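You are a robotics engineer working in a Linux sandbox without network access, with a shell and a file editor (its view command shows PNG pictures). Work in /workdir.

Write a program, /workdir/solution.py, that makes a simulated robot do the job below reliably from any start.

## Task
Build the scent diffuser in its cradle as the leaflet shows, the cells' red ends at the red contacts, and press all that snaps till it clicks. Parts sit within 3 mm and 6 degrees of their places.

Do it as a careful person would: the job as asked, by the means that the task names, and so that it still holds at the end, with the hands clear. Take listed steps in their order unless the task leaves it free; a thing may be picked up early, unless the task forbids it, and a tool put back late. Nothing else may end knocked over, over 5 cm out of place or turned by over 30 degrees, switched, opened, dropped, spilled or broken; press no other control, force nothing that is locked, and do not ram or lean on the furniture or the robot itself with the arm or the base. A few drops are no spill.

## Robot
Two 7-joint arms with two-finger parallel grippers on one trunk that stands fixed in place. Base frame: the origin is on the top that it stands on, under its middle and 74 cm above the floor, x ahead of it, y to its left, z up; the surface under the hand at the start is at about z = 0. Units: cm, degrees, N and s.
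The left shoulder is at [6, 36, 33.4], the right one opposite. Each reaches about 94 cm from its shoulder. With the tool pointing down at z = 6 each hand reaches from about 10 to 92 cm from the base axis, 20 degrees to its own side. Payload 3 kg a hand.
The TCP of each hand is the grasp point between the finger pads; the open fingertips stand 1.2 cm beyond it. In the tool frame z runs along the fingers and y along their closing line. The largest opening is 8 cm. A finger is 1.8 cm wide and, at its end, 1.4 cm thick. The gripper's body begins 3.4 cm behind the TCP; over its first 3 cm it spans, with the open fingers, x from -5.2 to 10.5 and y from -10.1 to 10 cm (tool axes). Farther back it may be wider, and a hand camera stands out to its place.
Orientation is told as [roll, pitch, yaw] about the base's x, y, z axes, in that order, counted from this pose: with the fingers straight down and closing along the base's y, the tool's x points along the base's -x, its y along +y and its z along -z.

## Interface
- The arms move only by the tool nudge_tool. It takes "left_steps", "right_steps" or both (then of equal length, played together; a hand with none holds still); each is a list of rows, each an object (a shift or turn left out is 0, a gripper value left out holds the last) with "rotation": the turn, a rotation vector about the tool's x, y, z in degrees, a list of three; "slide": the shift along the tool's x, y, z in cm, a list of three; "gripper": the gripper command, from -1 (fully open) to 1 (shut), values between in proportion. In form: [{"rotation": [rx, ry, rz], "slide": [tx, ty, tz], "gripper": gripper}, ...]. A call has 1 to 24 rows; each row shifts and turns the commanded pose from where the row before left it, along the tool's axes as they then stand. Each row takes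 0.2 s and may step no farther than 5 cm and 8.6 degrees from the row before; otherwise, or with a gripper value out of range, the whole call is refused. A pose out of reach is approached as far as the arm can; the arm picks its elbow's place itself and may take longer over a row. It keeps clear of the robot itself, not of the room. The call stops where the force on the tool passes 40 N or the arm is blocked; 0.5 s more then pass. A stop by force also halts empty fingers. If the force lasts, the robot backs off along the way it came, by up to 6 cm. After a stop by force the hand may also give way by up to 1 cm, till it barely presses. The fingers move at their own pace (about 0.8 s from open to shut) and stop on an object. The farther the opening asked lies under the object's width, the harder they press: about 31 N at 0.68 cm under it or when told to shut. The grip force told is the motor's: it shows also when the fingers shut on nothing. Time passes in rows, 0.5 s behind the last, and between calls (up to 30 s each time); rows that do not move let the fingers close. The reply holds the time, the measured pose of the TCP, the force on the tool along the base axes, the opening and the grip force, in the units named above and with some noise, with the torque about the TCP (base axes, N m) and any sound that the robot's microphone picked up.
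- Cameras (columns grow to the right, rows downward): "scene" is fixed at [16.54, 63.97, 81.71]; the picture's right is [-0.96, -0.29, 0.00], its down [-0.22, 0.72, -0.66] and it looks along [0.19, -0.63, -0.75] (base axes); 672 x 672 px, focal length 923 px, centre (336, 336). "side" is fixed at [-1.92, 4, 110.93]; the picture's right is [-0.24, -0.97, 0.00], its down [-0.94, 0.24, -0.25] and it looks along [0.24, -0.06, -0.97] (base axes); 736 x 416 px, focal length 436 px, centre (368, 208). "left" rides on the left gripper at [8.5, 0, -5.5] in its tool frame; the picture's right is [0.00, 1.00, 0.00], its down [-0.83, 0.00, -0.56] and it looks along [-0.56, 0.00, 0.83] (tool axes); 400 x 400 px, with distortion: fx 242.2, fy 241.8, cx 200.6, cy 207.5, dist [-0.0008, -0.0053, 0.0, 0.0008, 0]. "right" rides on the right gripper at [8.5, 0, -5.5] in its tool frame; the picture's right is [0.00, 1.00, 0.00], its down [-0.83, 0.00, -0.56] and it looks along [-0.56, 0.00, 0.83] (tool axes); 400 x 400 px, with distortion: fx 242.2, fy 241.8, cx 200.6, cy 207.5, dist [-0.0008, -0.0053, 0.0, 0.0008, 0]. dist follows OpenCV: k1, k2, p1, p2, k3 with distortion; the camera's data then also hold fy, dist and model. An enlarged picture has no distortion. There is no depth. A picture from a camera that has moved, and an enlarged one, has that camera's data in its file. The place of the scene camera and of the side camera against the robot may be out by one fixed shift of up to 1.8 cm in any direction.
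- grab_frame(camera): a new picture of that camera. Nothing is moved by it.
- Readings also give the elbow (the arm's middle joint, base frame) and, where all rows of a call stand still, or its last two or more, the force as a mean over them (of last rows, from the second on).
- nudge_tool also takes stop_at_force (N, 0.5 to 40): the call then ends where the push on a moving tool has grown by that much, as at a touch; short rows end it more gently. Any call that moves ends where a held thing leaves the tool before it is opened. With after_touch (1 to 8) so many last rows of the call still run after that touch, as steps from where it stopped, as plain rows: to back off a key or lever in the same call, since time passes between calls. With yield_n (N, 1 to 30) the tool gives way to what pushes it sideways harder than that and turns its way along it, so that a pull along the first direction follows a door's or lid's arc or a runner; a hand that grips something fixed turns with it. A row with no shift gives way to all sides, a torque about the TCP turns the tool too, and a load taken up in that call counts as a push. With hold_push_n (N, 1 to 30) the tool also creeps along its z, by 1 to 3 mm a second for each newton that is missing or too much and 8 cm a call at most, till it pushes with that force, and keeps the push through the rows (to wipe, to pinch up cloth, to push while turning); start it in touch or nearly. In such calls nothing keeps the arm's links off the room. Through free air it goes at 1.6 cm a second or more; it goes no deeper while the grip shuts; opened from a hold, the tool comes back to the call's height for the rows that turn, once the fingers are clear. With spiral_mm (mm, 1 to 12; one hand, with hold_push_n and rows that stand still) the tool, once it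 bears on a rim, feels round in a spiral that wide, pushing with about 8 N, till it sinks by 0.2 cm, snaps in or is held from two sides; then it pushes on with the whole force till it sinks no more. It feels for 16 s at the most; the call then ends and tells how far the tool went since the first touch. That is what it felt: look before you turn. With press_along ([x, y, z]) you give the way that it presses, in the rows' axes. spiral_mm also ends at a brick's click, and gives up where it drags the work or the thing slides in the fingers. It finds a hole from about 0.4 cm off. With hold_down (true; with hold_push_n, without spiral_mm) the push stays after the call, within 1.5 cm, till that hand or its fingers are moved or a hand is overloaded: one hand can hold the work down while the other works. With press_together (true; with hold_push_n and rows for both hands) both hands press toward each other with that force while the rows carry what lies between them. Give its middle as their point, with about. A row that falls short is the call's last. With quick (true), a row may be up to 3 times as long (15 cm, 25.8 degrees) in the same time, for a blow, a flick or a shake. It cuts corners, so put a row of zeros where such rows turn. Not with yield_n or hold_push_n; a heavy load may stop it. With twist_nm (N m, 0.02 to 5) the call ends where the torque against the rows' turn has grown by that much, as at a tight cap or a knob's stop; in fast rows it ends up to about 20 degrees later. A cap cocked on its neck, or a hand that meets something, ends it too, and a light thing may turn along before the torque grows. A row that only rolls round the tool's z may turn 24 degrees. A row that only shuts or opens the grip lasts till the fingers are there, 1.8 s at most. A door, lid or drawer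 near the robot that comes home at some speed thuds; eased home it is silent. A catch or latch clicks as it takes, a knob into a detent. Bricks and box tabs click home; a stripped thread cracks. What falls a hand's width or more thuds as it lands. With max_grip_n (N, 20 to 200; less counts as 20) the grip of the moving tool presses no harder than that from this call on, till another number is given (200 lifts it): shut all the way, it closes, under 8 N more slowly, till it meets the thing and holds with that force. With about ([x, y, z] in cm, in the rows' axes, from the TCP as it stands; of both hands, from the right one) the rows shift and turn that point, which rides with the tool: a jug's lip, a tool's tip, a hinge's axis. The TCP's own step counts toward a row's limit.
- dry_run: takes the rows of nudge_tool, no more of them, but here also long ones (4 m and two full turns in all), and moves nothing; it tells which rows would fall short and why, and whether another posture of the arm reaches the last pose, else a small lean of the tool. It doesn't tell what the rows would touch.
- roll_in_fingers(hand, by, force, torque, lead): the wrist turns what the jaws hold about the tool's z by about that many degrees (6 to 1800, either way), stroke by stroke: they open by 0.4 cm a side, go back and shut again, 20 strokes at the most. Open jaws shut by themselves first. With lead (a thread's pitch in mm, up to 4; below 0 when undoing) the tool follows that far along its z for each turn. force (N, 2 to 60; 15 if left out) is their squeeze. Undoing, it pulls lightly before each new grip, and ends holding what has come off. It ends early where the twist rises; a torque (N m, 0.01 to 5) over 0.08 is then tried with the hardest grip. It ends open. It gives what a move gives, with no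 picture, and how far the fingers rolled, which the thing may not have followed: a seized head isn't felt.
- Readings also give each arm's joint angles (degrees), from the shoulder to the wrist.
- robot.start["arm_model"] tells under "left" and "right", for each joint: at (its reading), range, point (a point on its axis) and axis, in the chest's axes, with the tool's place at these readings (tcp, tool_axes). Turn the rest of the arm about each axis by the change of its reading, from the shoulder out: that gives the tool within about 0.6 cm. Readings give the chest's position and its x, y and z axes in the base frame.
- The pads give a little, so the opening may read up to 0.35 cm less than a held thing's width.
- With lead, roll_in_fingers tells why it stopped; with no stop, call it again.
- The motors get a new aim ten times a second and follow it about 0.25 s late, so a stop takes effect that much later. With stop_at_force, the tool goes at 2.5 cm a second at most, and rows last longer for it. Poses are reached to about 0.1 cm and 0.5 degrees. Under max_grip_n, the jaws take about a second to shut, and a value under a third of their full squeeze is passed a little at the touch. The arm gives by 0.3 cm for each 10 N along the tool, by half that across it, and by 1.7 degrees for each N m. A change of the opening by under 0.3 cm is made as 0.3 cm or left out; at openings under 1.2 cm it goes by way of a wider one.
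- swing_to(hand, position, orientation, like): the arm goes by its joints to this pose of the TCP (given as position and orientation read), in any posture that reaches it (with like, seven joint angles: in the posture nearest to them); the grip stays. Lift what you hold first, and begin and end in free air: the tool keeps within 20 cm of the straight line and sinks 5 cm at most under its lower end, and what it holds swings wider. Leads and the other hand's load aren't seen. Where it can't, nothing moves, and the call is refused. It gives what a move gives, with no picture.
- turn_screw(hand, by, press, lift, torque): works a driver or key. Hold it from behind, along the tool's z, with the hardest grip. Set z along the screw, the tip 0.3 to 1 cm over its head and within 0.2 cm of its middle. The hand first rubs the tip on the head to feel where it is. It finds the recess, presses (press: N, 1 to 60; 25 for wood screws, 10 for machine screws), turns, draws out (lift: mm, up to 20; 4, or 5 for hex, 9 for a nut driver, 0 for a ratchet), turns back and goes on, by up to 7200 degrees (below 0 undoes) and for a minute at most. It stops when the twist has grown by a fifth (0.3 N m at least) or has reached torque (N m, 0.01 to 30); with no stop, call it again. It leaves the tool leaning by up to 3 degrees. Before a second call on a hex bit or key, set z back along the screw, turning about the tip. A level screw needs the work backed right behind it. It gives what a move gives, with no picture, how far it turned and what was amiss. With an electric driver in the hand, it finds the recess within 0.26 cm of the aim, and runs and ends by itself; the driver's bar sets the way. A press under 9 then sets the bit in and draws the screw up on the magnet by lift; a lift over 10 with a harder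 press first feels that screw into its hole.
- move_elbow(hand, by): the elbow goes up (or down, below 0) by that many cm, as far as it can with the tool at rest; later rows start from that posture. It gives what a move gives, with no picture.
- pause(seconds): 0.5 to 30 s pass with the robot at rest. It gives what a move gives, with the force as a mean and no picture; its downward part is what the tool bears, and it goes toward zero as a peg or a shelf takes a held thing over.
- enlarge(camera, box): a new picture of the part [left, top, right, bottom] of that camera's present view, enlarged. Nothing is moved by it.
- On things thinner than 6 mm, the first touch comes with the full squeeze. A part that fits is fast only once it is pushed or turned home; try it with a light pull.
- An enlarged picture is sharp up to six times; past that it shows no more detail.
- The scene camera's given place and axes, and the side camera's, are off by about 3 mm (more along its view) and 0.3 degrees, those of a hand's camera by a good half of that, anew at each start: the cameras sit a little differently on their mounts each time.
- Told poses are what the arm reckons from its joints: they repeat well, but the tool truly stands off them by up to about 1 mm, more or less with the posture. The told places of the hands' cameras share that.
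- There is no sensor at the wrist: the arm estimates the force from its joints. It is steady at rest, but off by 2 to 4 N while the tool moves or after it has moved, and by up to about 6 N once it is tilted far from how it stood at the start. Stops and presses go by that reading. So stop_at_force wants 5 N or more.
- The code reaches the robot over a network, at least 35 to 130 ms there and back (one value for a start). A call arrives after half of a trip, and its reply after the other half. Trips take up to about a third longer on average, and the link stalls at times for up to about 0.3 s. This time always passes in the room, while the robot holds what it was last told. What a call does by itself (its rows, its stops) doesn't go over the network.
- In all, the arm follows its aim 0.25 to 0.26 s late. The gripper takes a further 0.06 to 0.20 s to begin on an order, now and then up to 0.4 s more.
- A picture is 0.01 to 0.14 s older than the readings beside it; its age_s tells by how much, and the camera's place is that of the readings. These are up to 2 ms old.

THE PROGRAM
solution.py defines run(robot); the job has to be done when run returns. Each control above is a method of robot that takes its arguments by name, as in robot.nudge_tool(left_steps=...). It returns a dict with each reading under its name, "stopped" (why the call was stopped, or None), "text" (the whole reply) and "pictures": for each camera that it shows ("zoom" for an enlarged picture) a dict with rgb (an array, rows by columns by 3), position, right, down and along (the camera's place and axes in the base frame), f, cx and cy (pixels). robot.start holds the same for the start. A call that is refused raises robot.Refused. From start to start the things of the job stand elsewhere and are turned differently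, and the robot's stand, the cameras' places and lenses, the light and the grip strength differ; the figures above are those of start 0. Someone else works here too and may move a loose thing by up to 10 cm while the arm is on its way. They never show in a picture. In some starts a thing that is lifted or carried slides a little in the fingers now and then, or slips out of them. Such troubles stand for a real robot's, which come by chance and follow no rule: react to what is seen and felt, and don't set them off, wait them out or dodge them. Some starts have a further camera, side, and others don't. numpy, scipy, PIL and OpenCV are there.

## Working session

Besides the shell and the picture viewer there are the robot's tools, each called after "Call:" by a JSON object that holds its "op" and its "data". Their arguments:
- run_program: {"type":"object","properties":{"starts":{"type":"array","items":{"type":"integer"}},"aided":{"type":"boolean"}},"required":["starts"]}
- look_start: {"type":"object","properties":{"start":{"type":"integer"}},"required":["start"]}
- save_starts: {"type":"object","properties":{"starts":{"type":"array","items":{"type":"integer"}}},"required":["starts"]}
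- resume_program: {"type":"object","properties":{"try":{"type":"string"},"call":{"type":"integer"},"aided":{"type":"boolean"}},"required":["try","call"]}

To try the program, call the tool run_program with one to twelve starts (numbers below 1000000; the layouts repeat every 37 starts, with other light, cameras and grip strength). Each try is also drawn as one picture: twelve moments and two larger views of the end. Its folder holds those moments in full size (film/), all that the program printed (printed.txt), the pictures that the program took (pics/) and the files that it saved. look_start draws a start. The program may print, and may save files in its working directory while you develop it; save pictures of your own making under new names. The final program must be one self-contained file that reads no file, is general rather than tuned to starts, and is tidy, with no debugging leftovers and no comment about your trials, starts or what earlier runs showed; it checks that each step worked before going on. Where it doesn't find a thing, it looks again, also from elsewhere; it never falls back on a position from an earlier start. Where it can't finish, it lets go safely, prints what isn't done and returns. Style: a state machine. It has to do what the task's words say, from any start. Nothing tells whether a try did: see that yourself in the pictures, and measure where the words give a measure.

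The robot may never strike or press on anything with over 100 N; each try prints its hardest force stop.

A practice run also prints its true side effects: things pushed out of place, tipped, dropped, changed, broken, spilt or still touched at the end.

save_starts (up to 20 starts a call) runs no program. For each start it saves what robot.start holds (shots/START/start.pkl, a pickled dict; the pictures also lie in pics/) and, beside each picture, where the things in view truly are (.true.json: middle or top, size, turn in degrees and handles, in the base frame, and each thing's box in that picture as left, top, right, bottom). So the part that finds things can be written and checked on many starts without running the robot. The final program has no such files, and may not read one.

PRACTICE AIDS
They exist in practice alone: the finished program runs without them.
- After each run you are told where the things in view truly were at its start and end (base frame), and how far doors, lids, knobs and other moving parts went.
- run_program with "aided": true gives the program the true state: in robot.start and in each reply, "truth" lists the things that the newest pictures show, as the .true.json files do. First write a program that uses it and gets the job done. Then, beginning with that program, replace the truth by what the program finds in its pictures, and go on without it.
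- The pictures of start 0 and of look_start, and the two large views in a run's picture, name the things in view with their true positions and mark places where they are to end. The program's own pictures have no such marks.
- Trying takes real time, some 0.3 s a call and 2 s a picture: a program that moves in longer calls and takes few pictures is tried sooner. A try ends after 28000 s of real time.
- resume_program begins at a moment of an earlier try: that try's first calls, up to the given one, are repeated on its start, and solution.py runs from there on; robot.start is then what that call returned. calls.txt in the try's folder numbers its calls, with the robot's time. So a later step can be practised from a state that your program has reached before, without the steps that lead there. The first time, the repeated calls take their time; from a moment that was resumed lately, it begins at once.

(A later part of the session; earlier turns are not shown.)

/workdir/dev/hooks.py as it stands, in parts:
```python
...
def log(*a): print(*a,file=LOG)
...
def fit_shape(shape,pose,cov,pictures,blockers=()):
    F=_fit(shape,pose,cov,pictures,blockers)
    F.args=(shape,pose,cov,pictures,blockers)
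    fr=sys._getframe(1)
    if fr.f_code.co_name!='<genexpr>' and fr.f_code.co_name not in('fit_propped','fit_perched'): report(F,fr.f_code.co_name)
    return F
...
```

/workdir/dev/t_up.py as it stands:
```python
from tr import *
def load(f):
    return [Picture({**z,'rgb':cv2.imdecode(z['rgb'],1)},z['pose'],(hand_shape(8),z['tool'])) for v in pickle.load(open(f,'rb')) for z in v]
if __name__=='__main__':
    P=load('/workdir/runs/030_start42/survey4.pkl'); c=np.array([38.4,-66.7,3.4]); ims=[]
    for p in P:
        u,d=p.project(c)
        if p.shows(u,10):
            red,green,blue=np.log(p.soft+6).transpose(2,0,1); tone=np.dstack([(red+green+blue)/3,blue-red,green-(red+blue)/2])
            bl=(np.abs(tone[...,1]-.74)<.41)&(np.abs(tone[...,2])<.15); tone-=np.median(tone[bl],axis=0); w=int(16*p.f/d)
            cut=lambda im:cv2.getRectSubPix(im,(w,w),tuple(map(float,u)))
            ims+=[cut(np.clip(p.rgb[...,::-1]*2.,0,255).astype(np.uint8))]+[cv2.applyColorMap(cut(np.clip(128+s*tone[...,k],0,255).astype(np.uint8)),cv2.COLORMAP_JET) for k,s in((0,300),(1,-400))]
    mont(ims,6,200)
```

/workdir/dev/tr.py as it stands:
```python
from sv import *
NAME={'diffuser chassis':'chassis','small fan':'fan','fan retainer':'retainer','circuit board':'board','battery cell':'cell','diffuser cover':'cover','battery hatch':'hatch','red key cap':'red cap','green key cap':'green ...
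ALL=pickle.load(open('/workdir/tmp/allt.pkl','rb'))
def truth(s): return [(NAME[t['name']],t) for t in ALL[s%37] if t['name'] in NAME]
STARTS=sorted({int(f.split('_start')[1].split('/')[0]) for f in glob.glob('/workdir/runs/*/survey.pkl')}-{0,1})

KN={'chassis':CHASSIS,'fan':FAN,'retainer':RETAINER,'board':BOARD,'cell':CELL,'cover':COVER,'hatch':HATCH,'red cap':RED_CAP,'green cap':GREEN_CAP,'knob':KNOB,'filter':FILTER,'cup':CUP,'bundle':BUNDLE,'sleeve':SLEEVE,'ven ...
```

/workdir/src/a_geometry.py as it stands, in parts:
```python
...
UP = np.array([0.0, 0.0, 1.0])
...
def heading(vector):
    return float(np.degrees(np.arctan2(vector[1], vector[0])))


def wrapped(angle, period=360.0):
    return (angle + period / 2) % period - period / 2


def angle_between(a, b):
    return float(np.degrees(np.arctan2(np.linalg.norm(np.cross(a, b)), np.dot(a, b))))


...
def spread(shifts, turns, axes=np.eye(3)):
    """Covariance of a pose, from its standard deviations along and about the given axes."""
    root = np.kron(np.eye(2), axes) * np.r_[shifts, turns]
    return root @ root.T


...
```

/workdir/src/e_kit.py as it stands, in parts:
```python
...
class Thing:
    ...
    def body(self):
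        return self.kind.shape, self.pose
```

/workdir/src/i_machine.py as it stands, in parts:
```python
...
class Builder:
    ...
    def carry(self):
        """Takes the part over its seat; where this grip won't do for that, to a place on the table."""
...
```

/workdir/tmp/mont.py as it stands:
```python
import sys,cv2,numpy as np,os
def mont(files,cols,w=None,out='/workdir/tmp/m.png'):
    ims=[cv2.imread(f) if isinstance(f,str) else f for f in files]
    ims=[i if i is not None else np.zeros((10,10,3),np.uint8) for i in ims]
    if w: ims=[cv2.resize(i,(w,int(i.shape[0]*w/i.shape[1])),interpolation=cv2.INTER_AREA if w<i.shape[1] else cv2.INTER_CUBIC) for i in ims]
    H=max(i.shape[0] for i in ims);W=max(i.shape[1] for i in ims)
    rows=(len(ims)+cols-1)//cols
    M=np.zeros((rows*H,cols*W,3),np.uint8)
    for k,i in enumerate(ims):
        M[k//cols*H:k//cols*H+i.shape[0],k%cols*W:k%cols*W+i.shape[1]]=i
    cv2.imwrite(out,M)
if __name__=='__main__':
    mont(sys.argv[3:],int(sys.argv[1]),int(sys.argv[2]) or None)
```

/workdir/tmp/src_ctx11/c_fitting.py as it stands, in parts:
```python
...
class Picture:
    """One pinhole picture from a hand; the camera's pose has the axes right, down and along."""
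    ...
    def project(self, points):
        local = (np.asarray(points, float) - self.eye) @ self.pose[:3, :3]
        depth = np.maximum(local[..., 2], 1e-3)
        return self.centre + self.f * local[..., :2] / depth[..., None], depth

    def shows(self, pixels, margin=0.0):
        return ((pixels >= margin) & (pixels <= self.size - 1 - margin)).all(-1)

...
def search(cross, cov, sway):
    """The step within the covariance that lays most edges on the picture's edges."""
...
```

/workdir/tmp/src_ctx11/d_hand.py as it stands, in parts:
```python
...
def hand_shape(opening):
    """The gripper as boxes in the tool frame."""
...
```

Call:
{"op": "run_program", "data": {"starts": [88,107,117,123,138,139,99,114,82,103], "aided": true}}

```text
start 88: the program ran to its end; ended at 643 s after 533 calls; force stops 0; side effects: none; picture: runs/045_start88/film.png
truly, at the start (base frame, cm): diffuser chassis middle [18.6, 20.3, 1.6], turned -75.0 degrees; small fan middle [43.6, -20.5, 0.5], turned 100.0 degrees; circuit board middle [50.4, -1.0, 1.4], turned 29.0 degrees; filter pad middle [58.0, -38.4, 0.5], turned -151.0 degrees; scented tube bundle middle [40.0, -38.6, 3.4], turned 90.0 degrees; fan retainer middle [44.8, 1.2, 0.5], turned 61.0 degrees; fan retainer middle [35.9, 29.2, 0.5], turned -88.0 degrees; battery cell middle [39.8, 1.7, 0.7], turned -74.0 degrees; battery cell middle [49.1, 15.7, 0.7], turned -177.0 degrees; diffuser cover middle [32.5, -28.5, 1.7], turned -95.0 degrees; battery hatch middle [36.8, 15.6, 0.8], turned 6.0 degrees; speed knob middle [30.3, 17.5, 0.8], turned 104.0 degrees; green key cap middle [38.9, -32.7, 0.6], turned -141.0 degrees; red key cap middle [22.7, -0.6, 0.6], turned -171.0 degrees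; turret cup middle [19.7, -30.7, 1.7], turned -172.0 degrees; clear sleeve middle [51.5, -29.3, 2.8], turned 166.0 degrees
truly, at the end (base frame, cm): diffuser chassis middle [29.5, -6.0, 2.2], turned -90.0 degrees; small fan middle [29.5, -11.5, 2.6], turned 90.0 degrees; circuit board middle [50.4, -1.0, 1.4], turned 29.0 degrees; filter pad middle [58.0, -38.4, 0.5], turned -151.0 degrees; scented tube bundle middle [40.0, -38.6, 3.4], turned 90.0 degrees; fan retainer middle [41.9, -9.0, 0.5], turned -103.0 degrees; fan retainer middle [35.9, 29.2, 0.5], turned -88.0 degrees; battery cell middle [39.8, 1.7, 0.7], turned -74.0 degrees; battery cell middle [49.1, 15.7, 0.7], turned -177.0 degrees; diffuser cover middle [32.5, -28.5, 1.7], turned -95.0 degrees; battery hatch middle [36.8, 15.6, 0.8], turned 6.0 degrees; speed knob middle [30.3, 17.5, 0.8], turned 104.0 degrees; green key cap middle [38.9, -32.7, 0.6], turned -141.0 degrees; red key cap middle [22.7, -0.6, 0.6], turned -171.0 degrees; turret cup middle [19.7, -30.7, 1.7], turned -172.0 degrees; clear sleeve middle [51.5, -29.3, 2.8], turned 166.0 degrees
Not done: fan retainer, fan retainer, circuit board, cell, cell, cover, battery hatch, red key cap, green key cap, speed knob, filter pad, turret cup, tube bundle, clear sleeve, vent cap

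start 107: the program ran to its end; ended at 2146 s after 2123 calls; force stops 0; side effects: none; picture: runs/045_start107/film.png
truly, at the start (base frame, cm): diffuser chassis middle [23.7, 31.1, 1.6], turned -101.0 degrees; small fan middle [39.6, -1.6, 0.5], turned 137.0 degrees; circuit board middle [35.5, 31.7, 1.4], turned 107.0 degrees; filter pad middle [11.8, -14.2, 0.5], turned -142.0 degrees; scented tube bundle middle [44.1, -38.7, 3.4], turned 96.0 degrees; fan retainer middle [20.5, 5.3, 0.5], turned 101.0 degrees; fan retainer middle [43.0, 3.6, 0.5], turned -112.0 degrees; battery cell middle [29.5, 17.2, 0.7], turned 14.0 degrees; battery cell middle [52.8, 12.8, 0.7], turned -61.0 degrees; diffuser cover middle [35.8, -29.3, 1.7], turned -13.0 degrees; battery hatch middle [28.9, 10.7, 0.8], turned 22.0 degrees; speed knob middle [52.3, 19.4, 0.8], turned 6.0 degrees; green key cap middle [17.5, -2.1, 0.6], turned -144.0 degrees; red key cap middle [22.2, -30.6, 0.6], turned 118.0 degrees; turret cup middle [57.4, -38.2, 1.7], turned -9.0 degrees; clear sleeve middle [49.9, -2.3, 2.8], turned -165.0 degrees
truly, at the end (base frame, cm): diffuser chassis middle [29.5, -6.0, 2.2], turned -90.0 degrees; small fan middle [29.5, -11.6, 2.6], turned 90.0 degrees; circuit board middle [29.5, -6.0, 4.0], turned -90.0 degrees; filter pad middle [29.5, -11.6, 4.9], turned -172.0 degrees; scented tube bundle middle [29.6, -11.6, 8.9], turned 124.0 degrees; battery cell middle [30.7, -0.4, 2.9], turned -90.0 degrees; battery cell middle [28.4, -0.4, 2.9], turned -91.0 degrees; diffuser cover middle [29.5, -6.1, 3.2], turned -90.0 degrees; battery hatch middle [29.6, -0.5, 4.8], turned -90.0 degrees; speed knob middle [30.3, -6.0, 5.3], turned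 -131.0 degrees; green key cap middle [28.2, -4.9, 5.1], turned -67.0 degrees; red key cap middle [28.2, -7.1, 5.1], turned 103.0 degrees; turret cup middle [29.5, -11.6, 6.1], turned -21.0 degrees; clear sleeve middle [29.5, -11.6, 9.7], turned 73.0 degrees; vent cap middle [29.5, -11.6, 13.5], turned 118.0 degrees
The diffuser is built.

start 117: the program ran to its end; ended at 1571 s after 1330 calls; force stops 0; side effects: none; picture: runs/045_start117/film.png
truly, at the start (base frame, cm): diffuser chassis middle [18.3, 14.0, 1.6], turned -35.0 degrees; small fan middle [18.0, -17.1, 0.5], turned 142.0 degrees; circuit board middle [15.6, -0.6, 1.4], turned 58.0 degrees; filter pad middle [36.4, -8.2, 0.5], turned -69.0 degrees; scented tube bundle middle [50.2, -38.7, 3.4], turned 106.0 degrees; fan retainer middle [36.9, -29.6, 0.5], turned 128.0 degrees; fan retainer middle [24.3, -10.9, 0.5], turned 139.0 degrees; battery cell middle [45.7, 8.2, 0.7], turned 79.0 degrees; battery cell middle [50.9, 10.0, 0.7], turned 72.0 degrees; diffuser cover middle [24.6, -47.4, 1.7], turned -38.0 degrees; battery hatch middle [45.2, -13.7, 0.8], turned 71.0 degrees; speed knob middle [41.1, -1.9, 0.8], turned -43.0 degrees; green key cap middle [16.2, -8.0, 0.6], turned -54.0 degrees; red key cap middle [50.3, -6.1, 0.6], turned -61.0 degrees; turret cup middle [35.4, -61.7, 1.7], turned -95.0 degrees; clear sleeve middle [44.7, -27.6, 2.8], turned -61.0 degrees
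truly, at the end (base frame, cm): diffuser chassis middle [29.5, -16.0, 2.2], turned -90.0 degrees; small fan middle [29.5, -21.4, 2.6], turned 89.0 degrees; circuit board middle [29.5, -15.9, 4.0], turned -91.0 degrees; filter pad middle [37.6, -8.4, 0.5], turned -71.0 degrees; scented tube bundle middle [50.2, -38.7, 3.4], turned 106.0 degrees; fan retainer middle [27.9, -19.9, 3.6], turned -38.0 degrees; fan retainer middle [31.1, -23.1, 3.6], turned 154.0 degrees; battery cell middle [28.4, -10.4, 2.9], turned -90.0 degrees; battery cell middle [30.6, -10.4, 2.9], turned -90.0 degrees; diffuser cover middle [32.2, -15.3, 3.8], turned -97.0 degrees; battery hatch middle [45.2, -13.7, 0.8], turned 71.0 degrees; speed knob middle [41.1, -1.9, 0.8], turned -43.0 degrees; green key cap middle [16.2, -8.0, 0.6], turned -54.0 degrees; red key cap middle [50.3, -6.1, 0.6], turned -61.0 degrees; turret cup middle [35.4, -61.7, 1.7], turned -95.0 degrees; clear sleeve middle [44.7, -27.6, 2.8], turned -61.0 degrees
Not done: cover, battery hatch, red key cap, green key cap, speed knob, filter pad, turret cup, tube bundle, clear sleeve, vent cap

start 123: the program ran to its end; ended at 1933 s after 1715 calls; force stops 1, the hardest at 65 N; side effects: none; picture: runs/045_start123/film.png
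truly, at the start (base frame, cm): diffuser chassis middle [17.7, 23.1, 1.6], turned -139.0 degrees; small fan middle [36.1, 41.0, 0.5], turned -7.0 degrees; circuit board middle [44.0, 53.9, 1.4], turned 54.0 degrees; filter pad middle [14.5, 5.9, 0.5], turned -23.0 degrees; scented tube bundle middle [33.3, -20.1, 3.4], turned 125.0 degrees; fan retainer middle [35.2, 26.3, 0.5], turned -8.0 degrees; fan retainer middle [43.2, 43.4, 0.5], turned -179.0 degrees; battery cell middle [43.3, 20.4, 0.7], turned 23.0 degrees; battery cell middle [51.4, 15.0, 0.7], turned 146.0 degrees; diffuser cover middle [19.0, -17.5, 1.7], turned 143.0 degrees; battery hatch middle [31.8, 50.7, 0.8], turned 24.0 degrees; speed knob middle [38.2, 12.8, 0.8], turned 63.0 degrees; green key cap middle [37.9, 18.2, 0.6], turned -8.0 degrees; red key cap middle [44.1, 15.7, 0.6], turned 45.0 degrees; turret cup middle [61.5, -19.5, 1.7], turned -42.0 degrees; clear sleeve middle [43.9, -7.8, 2.8], turned 161.0 degrees
truly, at the end (base frame, cm): diffuser chassis middle [29.5, 14.1, 2.2], turned -90.0 degrees; small fan middle [29.6, 8.6, 2.6], turned -90.0 degrees; circuit board middle [29.5, 14.0, 4.0], turned -90.0 degrees; filter pad middle [29.6, 8.5, 4.9], turned 1.0 degrees; scented tube bundle middle [46.8, 25.2, 2.7], turned 175.0 degrees; fan retainer middle [31.1, 7.0, 3.6], turned 92.0 degrees; battery cell middle [30.6, 19.7, 2.9], turned -90.0 degrees; battery cell middle [28.4, 19.6, 2.9], turned -89.0 degrees; diffuser cover middle [29.5, 14.1, 3.2], turned -90.0 degrees; battery hatch middle [29.5, 19.7, 4.8], turned -90.0 degrees; speed knob middle [30.3, 14.1, 5.3], turned 79.0 degrees; green key cap middle [28.2, 15.1, 5.1], turned -83.0 degrees; red key cap middle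 [28.2, 12.9, 5.1], turned 76.0 degrees; turret cup middle [29.5, 8.6, 6.1], turned -18.0 degrees; clear sleeve middle [43.9, -7.8, 2.8], turned 161.0 degrees; vent cap middle [41.8, 4.7, 1.0], turned 140.0 degrees
Not done: tube bundle, clear sleeve, vent cap

start 138: the program ran to its end; ended at 1970 s after 1748 calls; force stops 0; side effects: none; picture: runs/045_start138/film.png
truly, at the start (base frame, cm): diffuser chassis middle [41.6, 40.5, 1.6], turned -155.0 degrees; small fan middle [13.4, 0.5, 0.5], turned -152.0 degrees; circuit board middle [34.1, 13.2, 1.4], turned -13.0 degrees; filter pad middle [34.1, 1.3, 0.5], turned -65.0 degrees; scented tube bundle middle [37.1, -25.9, 3.4], turned 123.0 degrees; fan retainer middle [32.6, -5.0, 0.5], turned 113.0 degrees; fan retainer middle [32.5, 22.4, 0.5], turned -45.0 degrees; battery cell middle [27.5, 16.8, 0.7], turned -133.0 degrees; battery cell middle [56.1, 24.0, 0.7], turned 97.0 degrees; diffuser cover middle [21.9, -27.7, 1.7], turned 163.0 degrees; battery hatch middle [35.3, 28.4, 0.8], turned 113.0 degrees; speed knob middle [15.7, 9.9, 0.8], turned 40.0 degrees; green key cap middle [31.2, 6.8, 0.6], turned 5.0 degrees; red key cap middle [40.8, -19.1, 0.6], turned 170.0 degrees; turret cup middle [42.3, -33.7, 1.7], turned -93.0 degrees; clear sleeve middle [42.2, 0.7, 2.8], turned 75.0 degrees
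truly, at the end (base frame, cm): diffuser chassis middle [24.5, -1.0, 2.2], turned -90.0 degrees; small fan middle [24.6, -6.5, 2.6], turned -90.0 degrees; circuit board middle [24.5, -1.0, 4.0], turned -90.0 degrees; filter pad middle [34.1, 1.3, 0.5], turned -65.0 degrees; scented tube bundle middle [37.1, -25.9, 3.4], turned 123.0 degrees; battery cell middle [25.6, 4.6, 2.9], turned -90.0 degrees; battery cell middle [23.4, 4.6, 3.0], turned -90.0 degrees; diffuser cover middle [24.5, -1.0, 3.2], turned -90.0 degrees; battery hatch middle [24.5, 4.6, 4.8], turned 91.0 degrees; speed knob middle [40.4, -11.3, 0.8], turned -66.0 degrees; green key cap middle [23.2, 0.1, 5.1], turned 121.0 degrees; red key cap middle [23.2, -2.1, 5.1], turned -156.0 degrees; turret cup middle [42.3, -33.7, 1.7], turned -93.0 degrees; clear sleeve middle [42.2, 0.7, 2.8], turned 75.0 degrees; vent cap middle [33.9, -42.3, 1.0], turned -26.0 degrees; wedge cap middle [28.4, 68.2, 1.0], turned -70.0 degrees
Not done: speed knob, filter pad, turret cup, tube bundle, clear sleeve, vent cap

start 139: the program ran to its end; ended at 1645 s after 1357 calls; force stops 1, the hardest at 40 N; side effects: none; picture: runs/045_start139/film.png
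truly, at the start (base frame, cm): diffuser chassis middle [33.1, 49.2, 1.6], turned 37.0 degrees; small fan middle [16.8, 2.4, 0.5], turned 179.0 degrees; circuit board middle [39.6, 33.6, 1.4], turned -103.0 degrees; filter pad middle [13.2, -25.2, 0.5], turned -117.0 degrees; scented tube bundle middle [27.5, -25.1, 3.4], turned 118.0 degrees; fan retainer middle [60.2, 35.0, 0.5], turned 139.0 degrees; fan retainer middle [38.8, 17.5, 0.5], turned 81.0 degrees; battery cell middle [40.2, 11.9, 0.7], turned -169.0 degrees; battery cell middle [35.6, 26.9, 0.7], turned 147.0 degrees; diffuser cover middle [17.2, -10.0, 1.7], turned 147.0 degrees; battery hatch middle [19.4, 32.8, 0.8], turned -39.0 degrees; speed knob middle [36.8, -7.7, 0.8], turned 176.0 degrees; green key cap middle [34.4, 18.7, 0.6], turned 168.0 degrees; red key cap middle [33.2, 13.9, 0.6], turned 121.0 degrees; turret cup middle [32.7, -1.7, 1.7], turned -94.0 degrees; clear sleeve middle [49.5, -26.6, 2.8], turned -155.0 degrees
truly, at the end (base frame, cm): diffuser chassis middle [24.5, 9.0, 2.2], turned -90.0 degrees; small fan middle [24.5, 3.6, 2.6], turned -90.0 degrees; circuit board middle [24.5, 9.1, 4.0], turned -91.0 degrees; filter pad middle [13.2, -25.2, 0.5], turned -117.0 degrees; scented tube bundle middle [27.5, -25.1, 3.4], turned 118.0 degrees; fan retainer middle [22.9, 5.1, 3.6], turned 43.0 degrees; fan retainer middle [26.1, 1.9, 3.6], turned 81.0 degrees; battery cell middle [25.6, 14.6, 2.9], turned -90.0 degrees; battery cell middle [23.4, 14.6, 2.9], turned -89.0 degrees; diffuser cover middle [24.5, 9.0, 3.2], turned -90.0 degrees; battery hatch middle [24.5, 14.6, 4.8], turned -90.0 degrees; speed knob middle [31.7, 13.0, 0.9], turned 69.0 degrees; green key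 cap middle [23.3, 10.2, 5.1], turned 93.0 degrees; red key cap middle [23.2, 8.0, 5.1], turned 19.0 degrees; turret cup middle [32.7, -1.7, 1.7], turned -94.0 degrees; clear sleeve middle [49.5, -26.6, 2.8], turned -155.0 degrees
Not done: speed knob, filter pad, turret cup, tube bundle, clear sleeve, vent cap

start 99: the program ran to its end; ended at 1927 s after 1769 calls; force stops 0; side effects: none; picture: runs/045_start99/film.png
truly, at the start (base frame, cm): diffuser chassis middle [16.6, 16.7, 1.6], turned 25.0 degrees; small fan middle [23.4, 36.9, 0.5], turned -133.0 degrees; circuit board middle [41.6, 45.4, 1.4], turned 85.0 degrees; filter pad middle [44.9, -19.3, 0.5], turned -175.0 degrees; scented tube bundle middle [34.6, -17.7, 3.4], turned 111.0 degrees; fan retainer middle [44.8, 11.3, 0.5], turned -42.0 degrees; fan retainer middle [18.1, 26.4, 0.5], turned 79.0 degrees; battery cell middle [42.5, 4.1, 0.7], turned 58.0 degrees; battery cell middle [40.7, 16.3, 0.7], turned 31.0 degrees; diffuser cover middle [22.4, -22.2, 1.7], turned -84.0 degrees; battery hatch middle [36.2, 33.8, 0.8], turned -107.0 degrees; speed knob middle [32.3, 23.1, 0.8], turned -75.0 degrees; green key cap middle [37.0, -3.4, 0.6], turned -110.0 degrees; red key cap middle [23.5, 3.8, 0.6], turned -7.0 degrees; turret cup middle [41.3, -35.4, 1.7], turned -17.0 degrees; clear sleeve middle [44.9, -11.6, 2.8], turned -115.0 degrees
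truly, at the end (base frame, cm): diffuser chassis middle [29.5, 4.1, 2.2], turned -90.0 degrees; small fan middle [29.6, -1.4, 2.6], turned 90.0 degrees; circuit board middle [29.6, 4.0, 4.0], turned -90.0 degrees; filter pad middle [44.9, -19.3, 0.5], turned -175.0 degrees; scented tube bundle middle [34.6, -17.7, 3.4], turned 111.0 degrees; fan retainer middle [31.1, -3.0, 3.6], turned -86.0 degrees; fan retainer middle [27.9, 0.2, 3.6], turned 139.0 degrees; battery cell middle [28.4, 9.7, 2.9], turned -90.0 degrees; battery cell middle [30.6, 9.7, 2.9], turned -90.0 degrees; diffuser cover middle [29.5, 4.1, 3.2], turned -90.0 degrees; battery hatch middle [29.5, 9.7, 4.8], turned -90.0 degrees; speed knob middle [32.3, 23.1, 0.8], turned -75.0 degrees; green key cap middle [37.0, -3.4, 0.6], turned -110.0 degrees; red key cap middle [32.0, 2.7, 5.1], turned 24.0 degrees; turret cup middle [41.3, -35.4, 1.7], turned -17.0 degrees; clear sleeve middle [44.9, -11.6, 2.8], turned -115.0 degrees
Not done: red key cap, green key cap, speed knob, filter pad, turret cup, tube bundle, clear sleeve, vent cap

start 114: the program ran to its end; ended at 1199 s after 1019 calls; force stops 0; side effects: none; picture: runs/045_start114/film.png
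truly, at the start (base frame, cm): diffuser chassis middle [21.4, -19.1, 1.6], turned -148.0 degrees; small fan middle [37.8, -30.2, 0.5], turned -146.0 degrees; circuit board middle [46.2, -24.1, 1.4], turned 41.0 degrees; filter pad middle [43.7, -47.3, 0.5], turned 65.0 degrees; scented tube bundle middle [43.8, -81.0, 3.4], turned 80.0 degrees; fan retainer middle [38.2, -51.5, 0.5], turned -98.0 degrees; fan retainer middle [33.0, -11.2, 0.5], turned 11.0 degrees; battery cell middle [37.8, -39.2, 0.7], turned 111.0 degrees; battery cell middle [48.2, -37.3, 0.7], turned -42.0 degrees; diffuser cover middle [16.1, -67.8, 1.7], turned -114.0 degrees; battery hatch middle [16.6, -49.7, 0.8], turned -156.0 degrees; speed knob middle [52.2, -47.4, 0.8], turned -73.0 degrees; green key cap middle [28.7, -30.6, 0.6], turned -139.0 degrees; red key cap middle [51.9, -54.3, 0.6], turned -9.0 degrees; turret cup middle [57.8, -79.1, 1.7], turned -90.0 degrees; clear sleeve middle [21.8, -83.7, 2.8], turned 55.0 degrees
truly, at the end (base frame, cm): diffuser chassis middle [29.5, -45.9, 2.2], turned -90.0 degrees; small fan middle [29.5, -51.4, 2.6], turned 180.0 degrees; circuit board middle [29.5, -45.9, 4.0], turned -91.0 degrees; filter pad middle [43.7, -47.3, 0.5], turned 65.0 degrees; scented tube bundle middle [43.8, -81.0, 3.4], turned 80.0 degrees; fan retainer middle [27.9, -49.8, 3.6], turned -99.0 degrees; fan retainer middle [31.1, -53.0, 3.6], turned 102.0 degrees; battery cell middle [30.6, -40.3, 2.9], turned -90.0 degrees; battery cell middle [28.7, -40.3, 3.6], turned -100.0 degrees; diffuser cover middle [16.1, -67.8, 1.7], turned -114.0 degrees; battery hatch middle [16.6, -49.7, 0.8], turned -156.0 degrees; speed knob middle [52.2, -47.4, 0.8],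 turned -73.0 degrees; green key cap middle [28.7, -30.6, 0.6], turned -139.0 degrees; red key cap middle [51.9, -54.3, 0.6], turned -9.0 degrees; turret cup middle [57.8, -79.1, 1.7], turned -90.0 degrees; clear sleeve middle [21.8, -83.7, 2.8], turned 55.0 degrees
Not done: cell, cover, battery hatch, red key cap, green key cap, speed knob, filter pad, turret cup, tube bundle, clear sleeve, vent cap

start 82: the program ran to its end; ended at 1547 s after 1412 calls; force stops 0; side effects: none; picture: runs/045_start82/film.png
truly, at the start (base frame, cm): diffuser chassis middle [11.6, 19.5, 1.6], turned -5.0 degrees; small fan middle [56.3, 42.7, 0.5], turned 67.0 degrees; circuit board middle [18.5, 45.0, 1.4], turned -131.0 degrees; filter pad middle [17.5, 3.1, 0.5], turned -121.0 degrees; scented tube bundle middle [39.7, -20.4, 3.4], turned 89.0 degrees; fan retainer middle [29.7, 36.8, 0.5], turned 110.0 degrees; fan retainer middle [38.1, 55.7, 0.5], turned -4.0 degrees; battery cell middle [35.0, 26.1, 0.7], turned -66.0 degrees; battery cell middle [29.4, 33.0, 0.7], turned -173.0 degrees; diffuser cover middle [20.3, -10.6, 1.7], turned 154.0 degrees; battery hatch middle [43.0, 36.6, 0.8], turned 136.0 degrees; speed knob middle [41.6, 26.0, 0.8], turned 135.0 degrees; green key cap middle [24.3, 6.3, 0.6], turned 129.0 degrees; red key cap middle [41.1, 4.7, 0.6], turned 85.0 degrees; turret cup middle [42.5, 12.5, 1.7], turned 141.0 degrees; clear sleeve middle [49.1, -6.3, 2.8], turned -39.0 degrees
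truly, at the end (base frame, cm): diffuser chassis middle [29.2, 14.0, 2.5], turned -89.0 degrees; small fan middle [29.4, 8.5, 3.0], turned 2.0 degrees; circuit board middle [29.4, 13.9, 4.4], turned -88.0 degrees; filter pad middle [17.5, 3.1, 0.5], turned -121.0 degrees; scented tube bundle middle [39.7, -20.4, 3.4], turned 89.0 degrees; fan retainer middle [27.9, 10.0, 4.2], turned 142.0 degrees; fan retainer middle [31.1, 6.9, 3.7], turned 117.0 degrees; battery cell middle [30.2, 19.6, 3.1], turned -89.0 degrees; battery cell middle [28.0, 19.5, 3.4], turned -90.0 degrees; diffuser cover middle [29.3, 14.0, 3.6], turned -89.0 degrees; battery hatch middle [29.4, 19.6, 5.1], turned 91.0 degrees; speed knob middle [41.6, 26.0, 0.8], turned 135.0 degrees; green key cap middle [38.4, 3.8, 0.7], turned -82.0 degrees; red key cap middle [28.3, 12.8, 5.6], turned 42.0 degrees; turret cup middle [42.0, 13.0, 1.7], turned 153.0 degrees; clear sleeve middle [49.1, -6.3, 2.8], turned -39.0 degrees
Not done: green key cap, speed knob, filter pad, turret cup, tube bundle, clear sleeve, vent cap

start 103: the program ran to its end; ended at 1946 s after 1668 calls; force stops 0; side effects: none; picture: runs/045_start103/film.png
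truly, at the start (base frame, cm): diffuser chassis middle [30.6, 37.8, 1.6], turned -99.0 degrees; small fan middle [43.4, 2.1, 0.5], turned -9.0 degrees; circuit board middle [15.1, 24.6, 1.4], turned -72.0 degrees; filter pad middle [15.9, 14.8, 0.5], turned 4.0 degrees; scented tube bundle middle [40.6, -20.9, 3.4], turned 114.0 degrees; fan retainer middle [21.0, 12.8, 0.5], turned 168.0 degrees; fan retainer middle [23.7, 43.4, 0.5], turned 17.0 degrees; battery cell middle [38.6, 9.0, 0.7], turned 122.0 degrees; battery cell middle [41.8, 17.4, 0.7], turned 86.0 degrees; diffuser cover middle [22.4, -13.0, 1.7], turned 3.0 degrees; battery hatch middle [40.3, 57.7, 0.8], turned -66.0 degrees; speed knob middle [44.7, 34.0, 0.8], turned -161.0 degrees; green key cap middle [45.4, 11.0, 0.6], turned 46.0 degrees; red key cap middle [38.6, 23.0, 0.6], turned 130.0 degrees; turret cup middle [17.4, -3.0, 1.7], turned -68.0 degrees; clear sleeve middle [55.4, -19.4, 2.8], turned -137.0 degrees
truly, at the end (base frame, cm): diffuser chassis middle [29.5, 14.1, 2.2], turned -90.0 degrees; small fan middle [29.5, 8.6, 2.6], turned 0.0 degrees; circuit board middle [28.8, 13.9, 3.9], turned -95.0 degrees; filter pad middle [15.8, 14.7, 0.5], turned 4.0 degrees; scented tube bundle middle [40.6, -20.9, 3.4], turned 114.0 degrees; fan retainer middle [31.1, 7.0, 3.6], turned 123.0 degrees; fan retainer middle [27.9, 10.2, 3.6], turned -59.0 degrees; battery cell middle [30.6, 19.7, 2.9], turned -90.0 degrees; battery cell middle [28.4, 19.7, 2.9], turned -91.0 degrees; diffuser cover middle [18.3, 12.2, 2.0], turned -89.0 degrees; battery hatch middle [40.3, 57.7, 0.8], turned -66.0 degrees; speed knob middle [44.7, 34.0, 0.8], turned -161.0 degrees; green key cap middle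 [45.4, 11.0, 0.6], turned 46.0 degrees; red key cap middle [38.6, 23.0, 0.6], turned 130.0 degrees; turret cup middle [17.4, -3.0, 1.7], turned -68.0 degrees; clear sleeve middle [55.4, -19.4, 2.8], turned -137.0 degrees
Not done: cover, battery hatch, red key cap, green key cap, speed knob, filter pad, turret cup, tube bundle, clear sleeve, vent cap
```

```bash
cd /workdir && cat > dev/dig2.py <<'E'
import sys,re,glob
for d in sorted(glob.glob(f'/workdir/runs/{sys.argv[1]}*')):
    print('##',d[14:]); out=[]; step=''
    for l in open(d+'/log.txt'):
        l=re.sub(r'\s+',' ',l.strip()).replace('[ ','[').replace(' ]',']')
        if l.startswith('=='): step=l.split()[-7]
        if 'TEST DROP' in l: out.append(f'\n{step} DROP'); continue
        if l.startswith('PERCH'):
            m=re.match(r'PERCH \S+ (s\S+) at \[(.*?)\] (\S+) (\S+) true (.*)',l); p=[float(x) for x in m[2].split()]
            T=[([float(x) for x in a.split()],y,t) for a,y,t in re.findall(r"'\[(.*?)\] y(\S+) t(\S+?)'",m[5])]
            t=min(T,key=lambda t:sum((a-b)**2 for a,b in zip(t[0],p))); e=sum((a-b)**2 for a,b in zip(t[0],p))**.5
            out.append(f"P({m[1]} e{e:.1f} {m[4]}/{t[2]}{' unseen' if 'unseen' in l else ''})")
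        elif l.startswith('!!'): out.append('!'+re.sub(r'the | call .*','',l[3:])[:34])
        elif l.startswith('TRUE') and 'clicked' in l and out and 'OK' not in out[-1]: out.append('OK')
        elif l.startswith('carry cost') and 'stage' in l and out and out[-1].startswith('P('): out.append('stage')
        elif 'passed its limit' in l: out.append('LIM'+re.search(r'at (\d+)',l)[1])
    txt=' '.join(out)
    for line in txt.split('\n'): print(line[:330])
E
python dev/dig2.py 045
```

```text
## 045_start103
!approach: chassis is not where it  OK 
cell DROP P(s0.60 e0.1 t40/64) stage !set_down: hand was stopped on its  OK 
cell DROP P(s0.58 e0.1 t19/73) OK 
cover DROP !approach: cover is not where it wa P(s0.23 e5.4 t42/176) !approach: cover is not where it wa !approach: cover is not where it wa !approach: cover is not where it wa !approach: cover is not where it wa
## 045_start107Traceback (most recent call last):
  File "/workdir/dev/dig2.py", line 11, in <module>
    t=min(T,key=lambda t:sum((a-b)**2 for a,b in zip(t[0],p))); e=sum((a-b)**2 for a,b in zip(t[0],p))**.5
ValueError: min() iterable argument is empty
```

```bash
cd /workdir && sed -i 's/t=min(T,key=\(.*\)); e=/t=min(T,key=\1,default=([0,0,0],0,"?")); e=/' dev/dig2.py && python dev/dig2.py 045 | tail -n +6
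```

```text
## 045_start107
!carry: hand was stopped on its way OK 
knob DROP OK 
cup DROP P(s0.50 e0.1 t0/0) OK 
sleeve DROP OK 
cap DROP P(s0.66 e34.6 t1/? unseen) OK
## 045_start114

cell DROP !look_for: no way to look at work !plan: cell doesn't show !plan: cell doesn't show !plan: cell doesn't show !plan: cell doesn't show
## 045_start117

cell DROP P(s0.59 e0.1 t16/9) OK !set_down: hand was stopped on its  OK !carry: part is gone from fingers 
cover DROP P(s0.24 e5.3 t46/35) !approach: cover is not where it wa !approach: cover is not where it wa !approach: cover is not where it wa !approach: cover is not where it wa
## 045_start123
!approach: no way to place OK 
pad DROP 
cup DROP P(s0.38 e0.2 t0/0) OK 
bundle DROP !approach: tube bundle is not where P(s0.28 e21.4 t28/90) !grasp: fingers didn't get part !approach: tube bundle is not where P(s0.25 e5.1 t36/104) !approach: no way to place !approach: tube bundle is not where LIM65 !approach: hand was stopped on its 
## 045_start138

cover DROP P(s0.34 e0.7 t10/7) OK 
hatch DROP P(s0.49 e0.0 t0/0) !check: part doesn't sit right P(s0.49 e0.1 t1/0) OK 
cap DROP P(s0.47 e0.1 t21/32) OK 
knob DROP P(s0.56 e0.0 t18/163) !insert: part doesn't go in !insert: part doesn't go in !insert: part doesn't go in !insert: part doesn't go in !insert: part doesn't go in !insert: part doesn't go in
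## 045_start139
!align: part has slid in fingers OK LIM40 !grasp: fingers didn't get round pa OK !carry: hand was stopped on its way OK !set_down: hand was stopped on its  OK 
cap DROP !carry: hand was stopped on its way OK 
knob DROP !approach: speed knob is not where  P(s0.34 e12.1 t8/88) !grasp: fingers didn't get round pa !grasp: fingers didn't get round pa !grasp: fingers didn't get round pa !grasp: fingers didn't get round pa !grasp: fingers didn't get round pa !grasp: fingers didn't get round pa !grasp: fingers didn't get round pa !grasp: fin
## 045_start82
!approach: no way to place !approach: no way to place !approach: no way to place !approach: no way to place !approach: no way to place !approach: no way to place !approach: no way to place !approach: no way to place !approach: no way to place OK 
cap DROP P(s0.35 e0.2 t12/85) !grasp: fingers didn't get round pa !grasp: fingers didn't get round pa !approach: green key cap is not whe P(s0.39 e8.2 t1/90) !grasp: fingers didn't get part !approach: green key cap is not whe P(s0.45 e10.0 t11/90) !plan: no way to take part
## 045_start88

retainer DROP P(s0.55 e0.1 t1/180) !insert: part doesn't go in !insert: part doesn't go in !insert: part doesn't go in !insert: part doesn't go in !insert: part doesn't go in !insert: part doesn't go in
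## 045_start99
!carry: hand was stopped on its way OK 
cell DROP P(s0.64 e0.0 t19/19) OK 
cover DROP P(s0.69 e0.1 t7/7) OK 
hatch DROP P(s0.43 e0.1 t1/0) OK 
cap DROP P(s0.31 e0.2 t10/90) !plan: red key cap doesn't show !plan: red key cap doesn't show !plan: red key cap doesn't show !plan: red key cap doesn't show !plan: red key cap doesn't show
```

```bash
cd /workdir && grep -h -B4 -A3 'passed its limit' runs/045_start139/log.txt runs/045_start123/log.txt | sed -E "s/\{.head pan[^}]*\}//; s/the force on the tool passed its limit at/LIM/; s/\(the readings.*stop\)//; s/ +/ /g" | cut -c1-190; grep -m4 ' dry ' runs/045_start114/log.txt | tail -3 | cut -c1-140; grep -h 'held [0-9.]*s' runs/0[34]*/log.txt | awk '/slid/' | grep -E 'carry|set_down' | grep -E 'w[0-3]\.|w4\.[0-4]' | grep -oE 'held [0-9.]+s' | sort -k2 -n | awk '{printf "%s ",$2}'
```

```text
 TRUE fan retainer [6.99 1.7 3. ] y171 t0 clicked
== step 3 fan retainer call 232 t 224 real 524
 plan retainer left cost 2.4 at [57.13 36. 1.51] yaw -105 lean 8 final True call 232
 024_retainer_approach_at s0.73 n130 p1 d[ 0.15 -0.16 0.02 0.01 0.02 -0. ]
 # 241 row 5 (left hand): LIM 40 N F[ 0.5 -0.4 -0.9] w8.0
 !! grasp: the fingers didn't get round the part call 244 t 268 (array([57.26, 35.9 , 9.57]), 8.0, [-2.0, 18.9, 1.2, 132.9, 13.3, 31.1, -117.2])
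 plan retainer left cost 9.8 at [58.2 35.37 1.53] yaw -99 lean 8 final True call 244
 025_retainer_approach_at s0.84 n127 p1 d[ 0.01 -0.03 -0.05 0.02 0.03 -0. ]
--
 !! approach: the tube bundle is not where it was call 1604 t 1801 (array([ 7.54, -19.05, 11.94]), 8.01, [-6.8, -6.8, 95.0, 160.8, 5.0, 73.0, -6.5])
 found 3/3 in 14s sleeve(44,-11)0.39 cap(42,5)0.38 bundle(6,26)0.10
 found 3/3 in 15s cap(42,5)0.37 sleeve(44,-11)0.35 bundle(76,-24)0.06
 plan bundle right cost 0.2 at [ 75.55 -24.42 6.4 ] yaw -0 lean 0 final True call 1709
 # 1712 row 23 (right hand): LIM 65 N F[ 0.3 -1.4 -0.6] w8.01
 !! approach: the hand was stopped on its way call 1712 t 1926 (array([ 74.72, -27.12, 11.84]), 8.01, [-14.2, 43.5, 26.0, 91.6, -23.1, 50.6, 22.6])
END todo 3 call 1715 t 1933 real 2858
cpu 508.012734596 MB 367
     dry 13 row 12, 13 (row 12: the arm would meet the other arm; short by 9.9 cm and 0.0 degrees
     dry 15 row 13, 14, 15 (row 13: the arm would meet the other arm; short by 12.8 cm and 0.0 degrees
     dry 15 row 13, 14, 15 (row 13: the arm would meet the other arm; short by 12.6 cm and 0.0 degrees
2.4s 2.9s 2.9s 3.0s 3.2s 3.4s 3.5s 3.7s 3.8s 3.9s 4.0s 4.1s 4.1s 4.2s 4.3s 4.4s 4.8s 4.8s 4.8s 5.4s 5.4s 5.4s 5.9s 5.9s 5.9s 6.0s 6.1s 6.1s 6.3s 6.5s 6.9s 6.9s 7.0s 7.5s 7.6s 9.1s 9.5s 9.6s 10.7s 11.5s 11.5s 12.3s 17.2s 18.5s 22.9s 27.2s 
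```

```bash
cd /workdir/dev && cat > t_perch2.py <<'E'
from t_up import *
from multiprocessing import Pool
import time
def un(z): return Picture({**z,'rgb':cv2.imdecode(z['rgb'],1)},z['pose'],(hand_shape(z['opening']),z['tool']))
K={k.name:k for k in globals().values() if isinstance(k,Kind)}
def case(f):
    D=pickle.load(open(f,'rb')); D['kind']=K[D['kind']]; D['pics']=[un(z) for z in D['pics']]; D['others']=[Thing(K[n],p) for n,p in D['others']]; return D
if __name__=='__main__':
    ims=[]
    for s,k in[(117,1),(123,1),(139,0),(82,0),(99,3),(88,0)]:
        fs=sorted(glob.glob(f'/workdir/runs/045_start{s}/perch_*.pkl'),key=lambda f:int(f.split('_')[-1][:-4])); D=case(fs[k]); c=min((np.array(t['centre']) for t in D['truth']),key=lambda c:np.linalg.norm(c-D['lost'][:3,3]))
        print(s,D['kind'].name,c,D['lost'][:3,3].round(1),len(D['poses']),len(D['pics']))
        ok=[p for p in D['pics'] if p.shows(p.project(c)[0],20)]
        for p in (ok+D['pics'])[:2]: ims.append(np.clip(p.rgb[...,::-1]*1.2,0,255).astype(np.uint8))
    mont(ims,6,210)
E
python t_perch2.py
```

```text
117 cover [ 32.2 -15.3   3.8] [ 30.5 -16.4   7.5] 4196 12
123 tube bundle [43.1 27.5  2. ] [29.  10.2 10. ] 3256 12
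139 speed knob [31.7 13.   0.9] [25.9  9.   8.2] 558 12
82 green key cap [29.2 15.1  5.1] [28.7 15.   7.3] 530 12
99 red key cap [32.   2.7  5.1] [29.   3.2  7.6] 505 12
88 fan retainer [ 30.8 -10.2   3.6] [ 31.2 -12.7   6.1] 410 12
```

View /workdir/tmp/m.png

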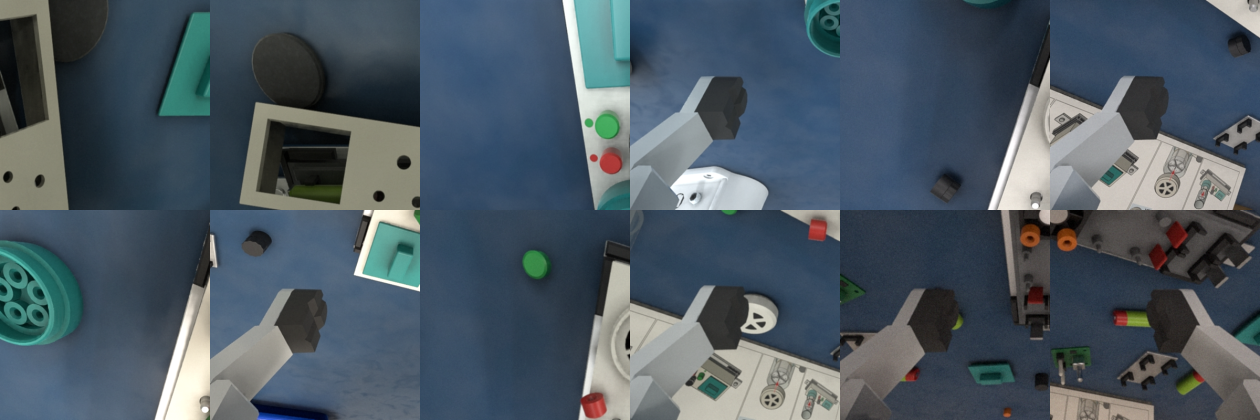

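```bash
cd /workdir/dev && cat > t_perch3.py <<'E'
from t_perch2 import *
for s,k in[(117,1),(138,0)]:
    fs=sorted(glob.glob(f'/workdir/runs/045_start{s}/perch_*.pkl'),key=lambda f:int(f.split('_')[-1][:-4])); D=case(fs[k]); t=D['truth'][0]; c=np.array(t['centre']); kind=D['kind']; P=D['poses']
    bl=[o.body() for o in D['others']]
    mid=lambda p:carry(p,(0,0,1.7)); d=[np.linalg.norm(mid(p)-c)+abs(wrapped(heading(p[:3,0])-t['yaw']))/8+abs(angle_between(p[:3,2],UP)-t['tilt'])/10 for p in P]
    print(s,t)
    for j in np.argsort(d)[:3]:
        p=P[j]; print('  hyp',(mid(p)-c).round(1),round(heading(p[:3,0])),round(angle_between(p[:3,2],UP)),end=' ')
        for cov in(spread((.25,.25,.3),(6,6,7)),spread((.5,.5,.6),(8,3,5),p[:3,:3])):
            t0=time.time(); F=fit_shape(kind.shape,p,cov,D['pics'],bl); print(f'-> s{F.support:.2f} e{np.linalg.norm(mid(F.pose)-c):.1f} {time.time()-t0:.1f}s',end=' ')
        print()
E
python t_perch3.py; cd ..; ls runs/045_start139/f024* ; python tmp/mont.py 2 420 runs/045_start139/film/$(ls runs/045_start139/film | sed -n 2p) runs/045_start139/f024*.jpg
```

```text
117 {'name': 'diffuser cover', 'centre': [32.2, -15.3, 3.8], 'size': [17.6, 5.8, 3.4], 'yaw': -97.0, 'tilt': 35, 'foot_top_z': [0.1, 7.6]}
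  hyp [0.2 1.5 1. ] -100 32 -> s0.28 e1.7 0.7s -> s0.32 e0.6 0.7s 
  hyp [-0.3  0.7  2.1] -98 36 -> s0.17 e2.2 0.7s -> s0.23 e0.9 0.7s 
  hyp [-0.3  1.1  2. ] -98 35 -> s0.24 e1.3 0.7s -> s0.23 e1.4 0.7s 
138 {'name': 'diffuser cover', 'centre': [24.9, -0.4, 4.6], 'size': [17.6, 5.8, 3.4], 'yaw': -93.0, 'tilt': 7, 'foot_top_z': [1.9, 7.3]}
  hyp [-0.4 -0.6 -1.1] -91 11 -> s0.34 e0.7 0.5s -> s0.63 e0.1 0.5s 
  hyp [-0.4 -0.7 -1.1] -91 11 -> s0.29 e1.4 0.5s -> s0.32 e1.2 0.5s 
  hyp [-0.3 -0.6 -1.1] -90 11 -> s0.34 e0.6 0.5s -> s0.36 e0.6 0.5s 
runs/045_start139/f024_retainer_approach_at.jpg
runs/045_start139/f024_retainer_approach_at.pkl
```

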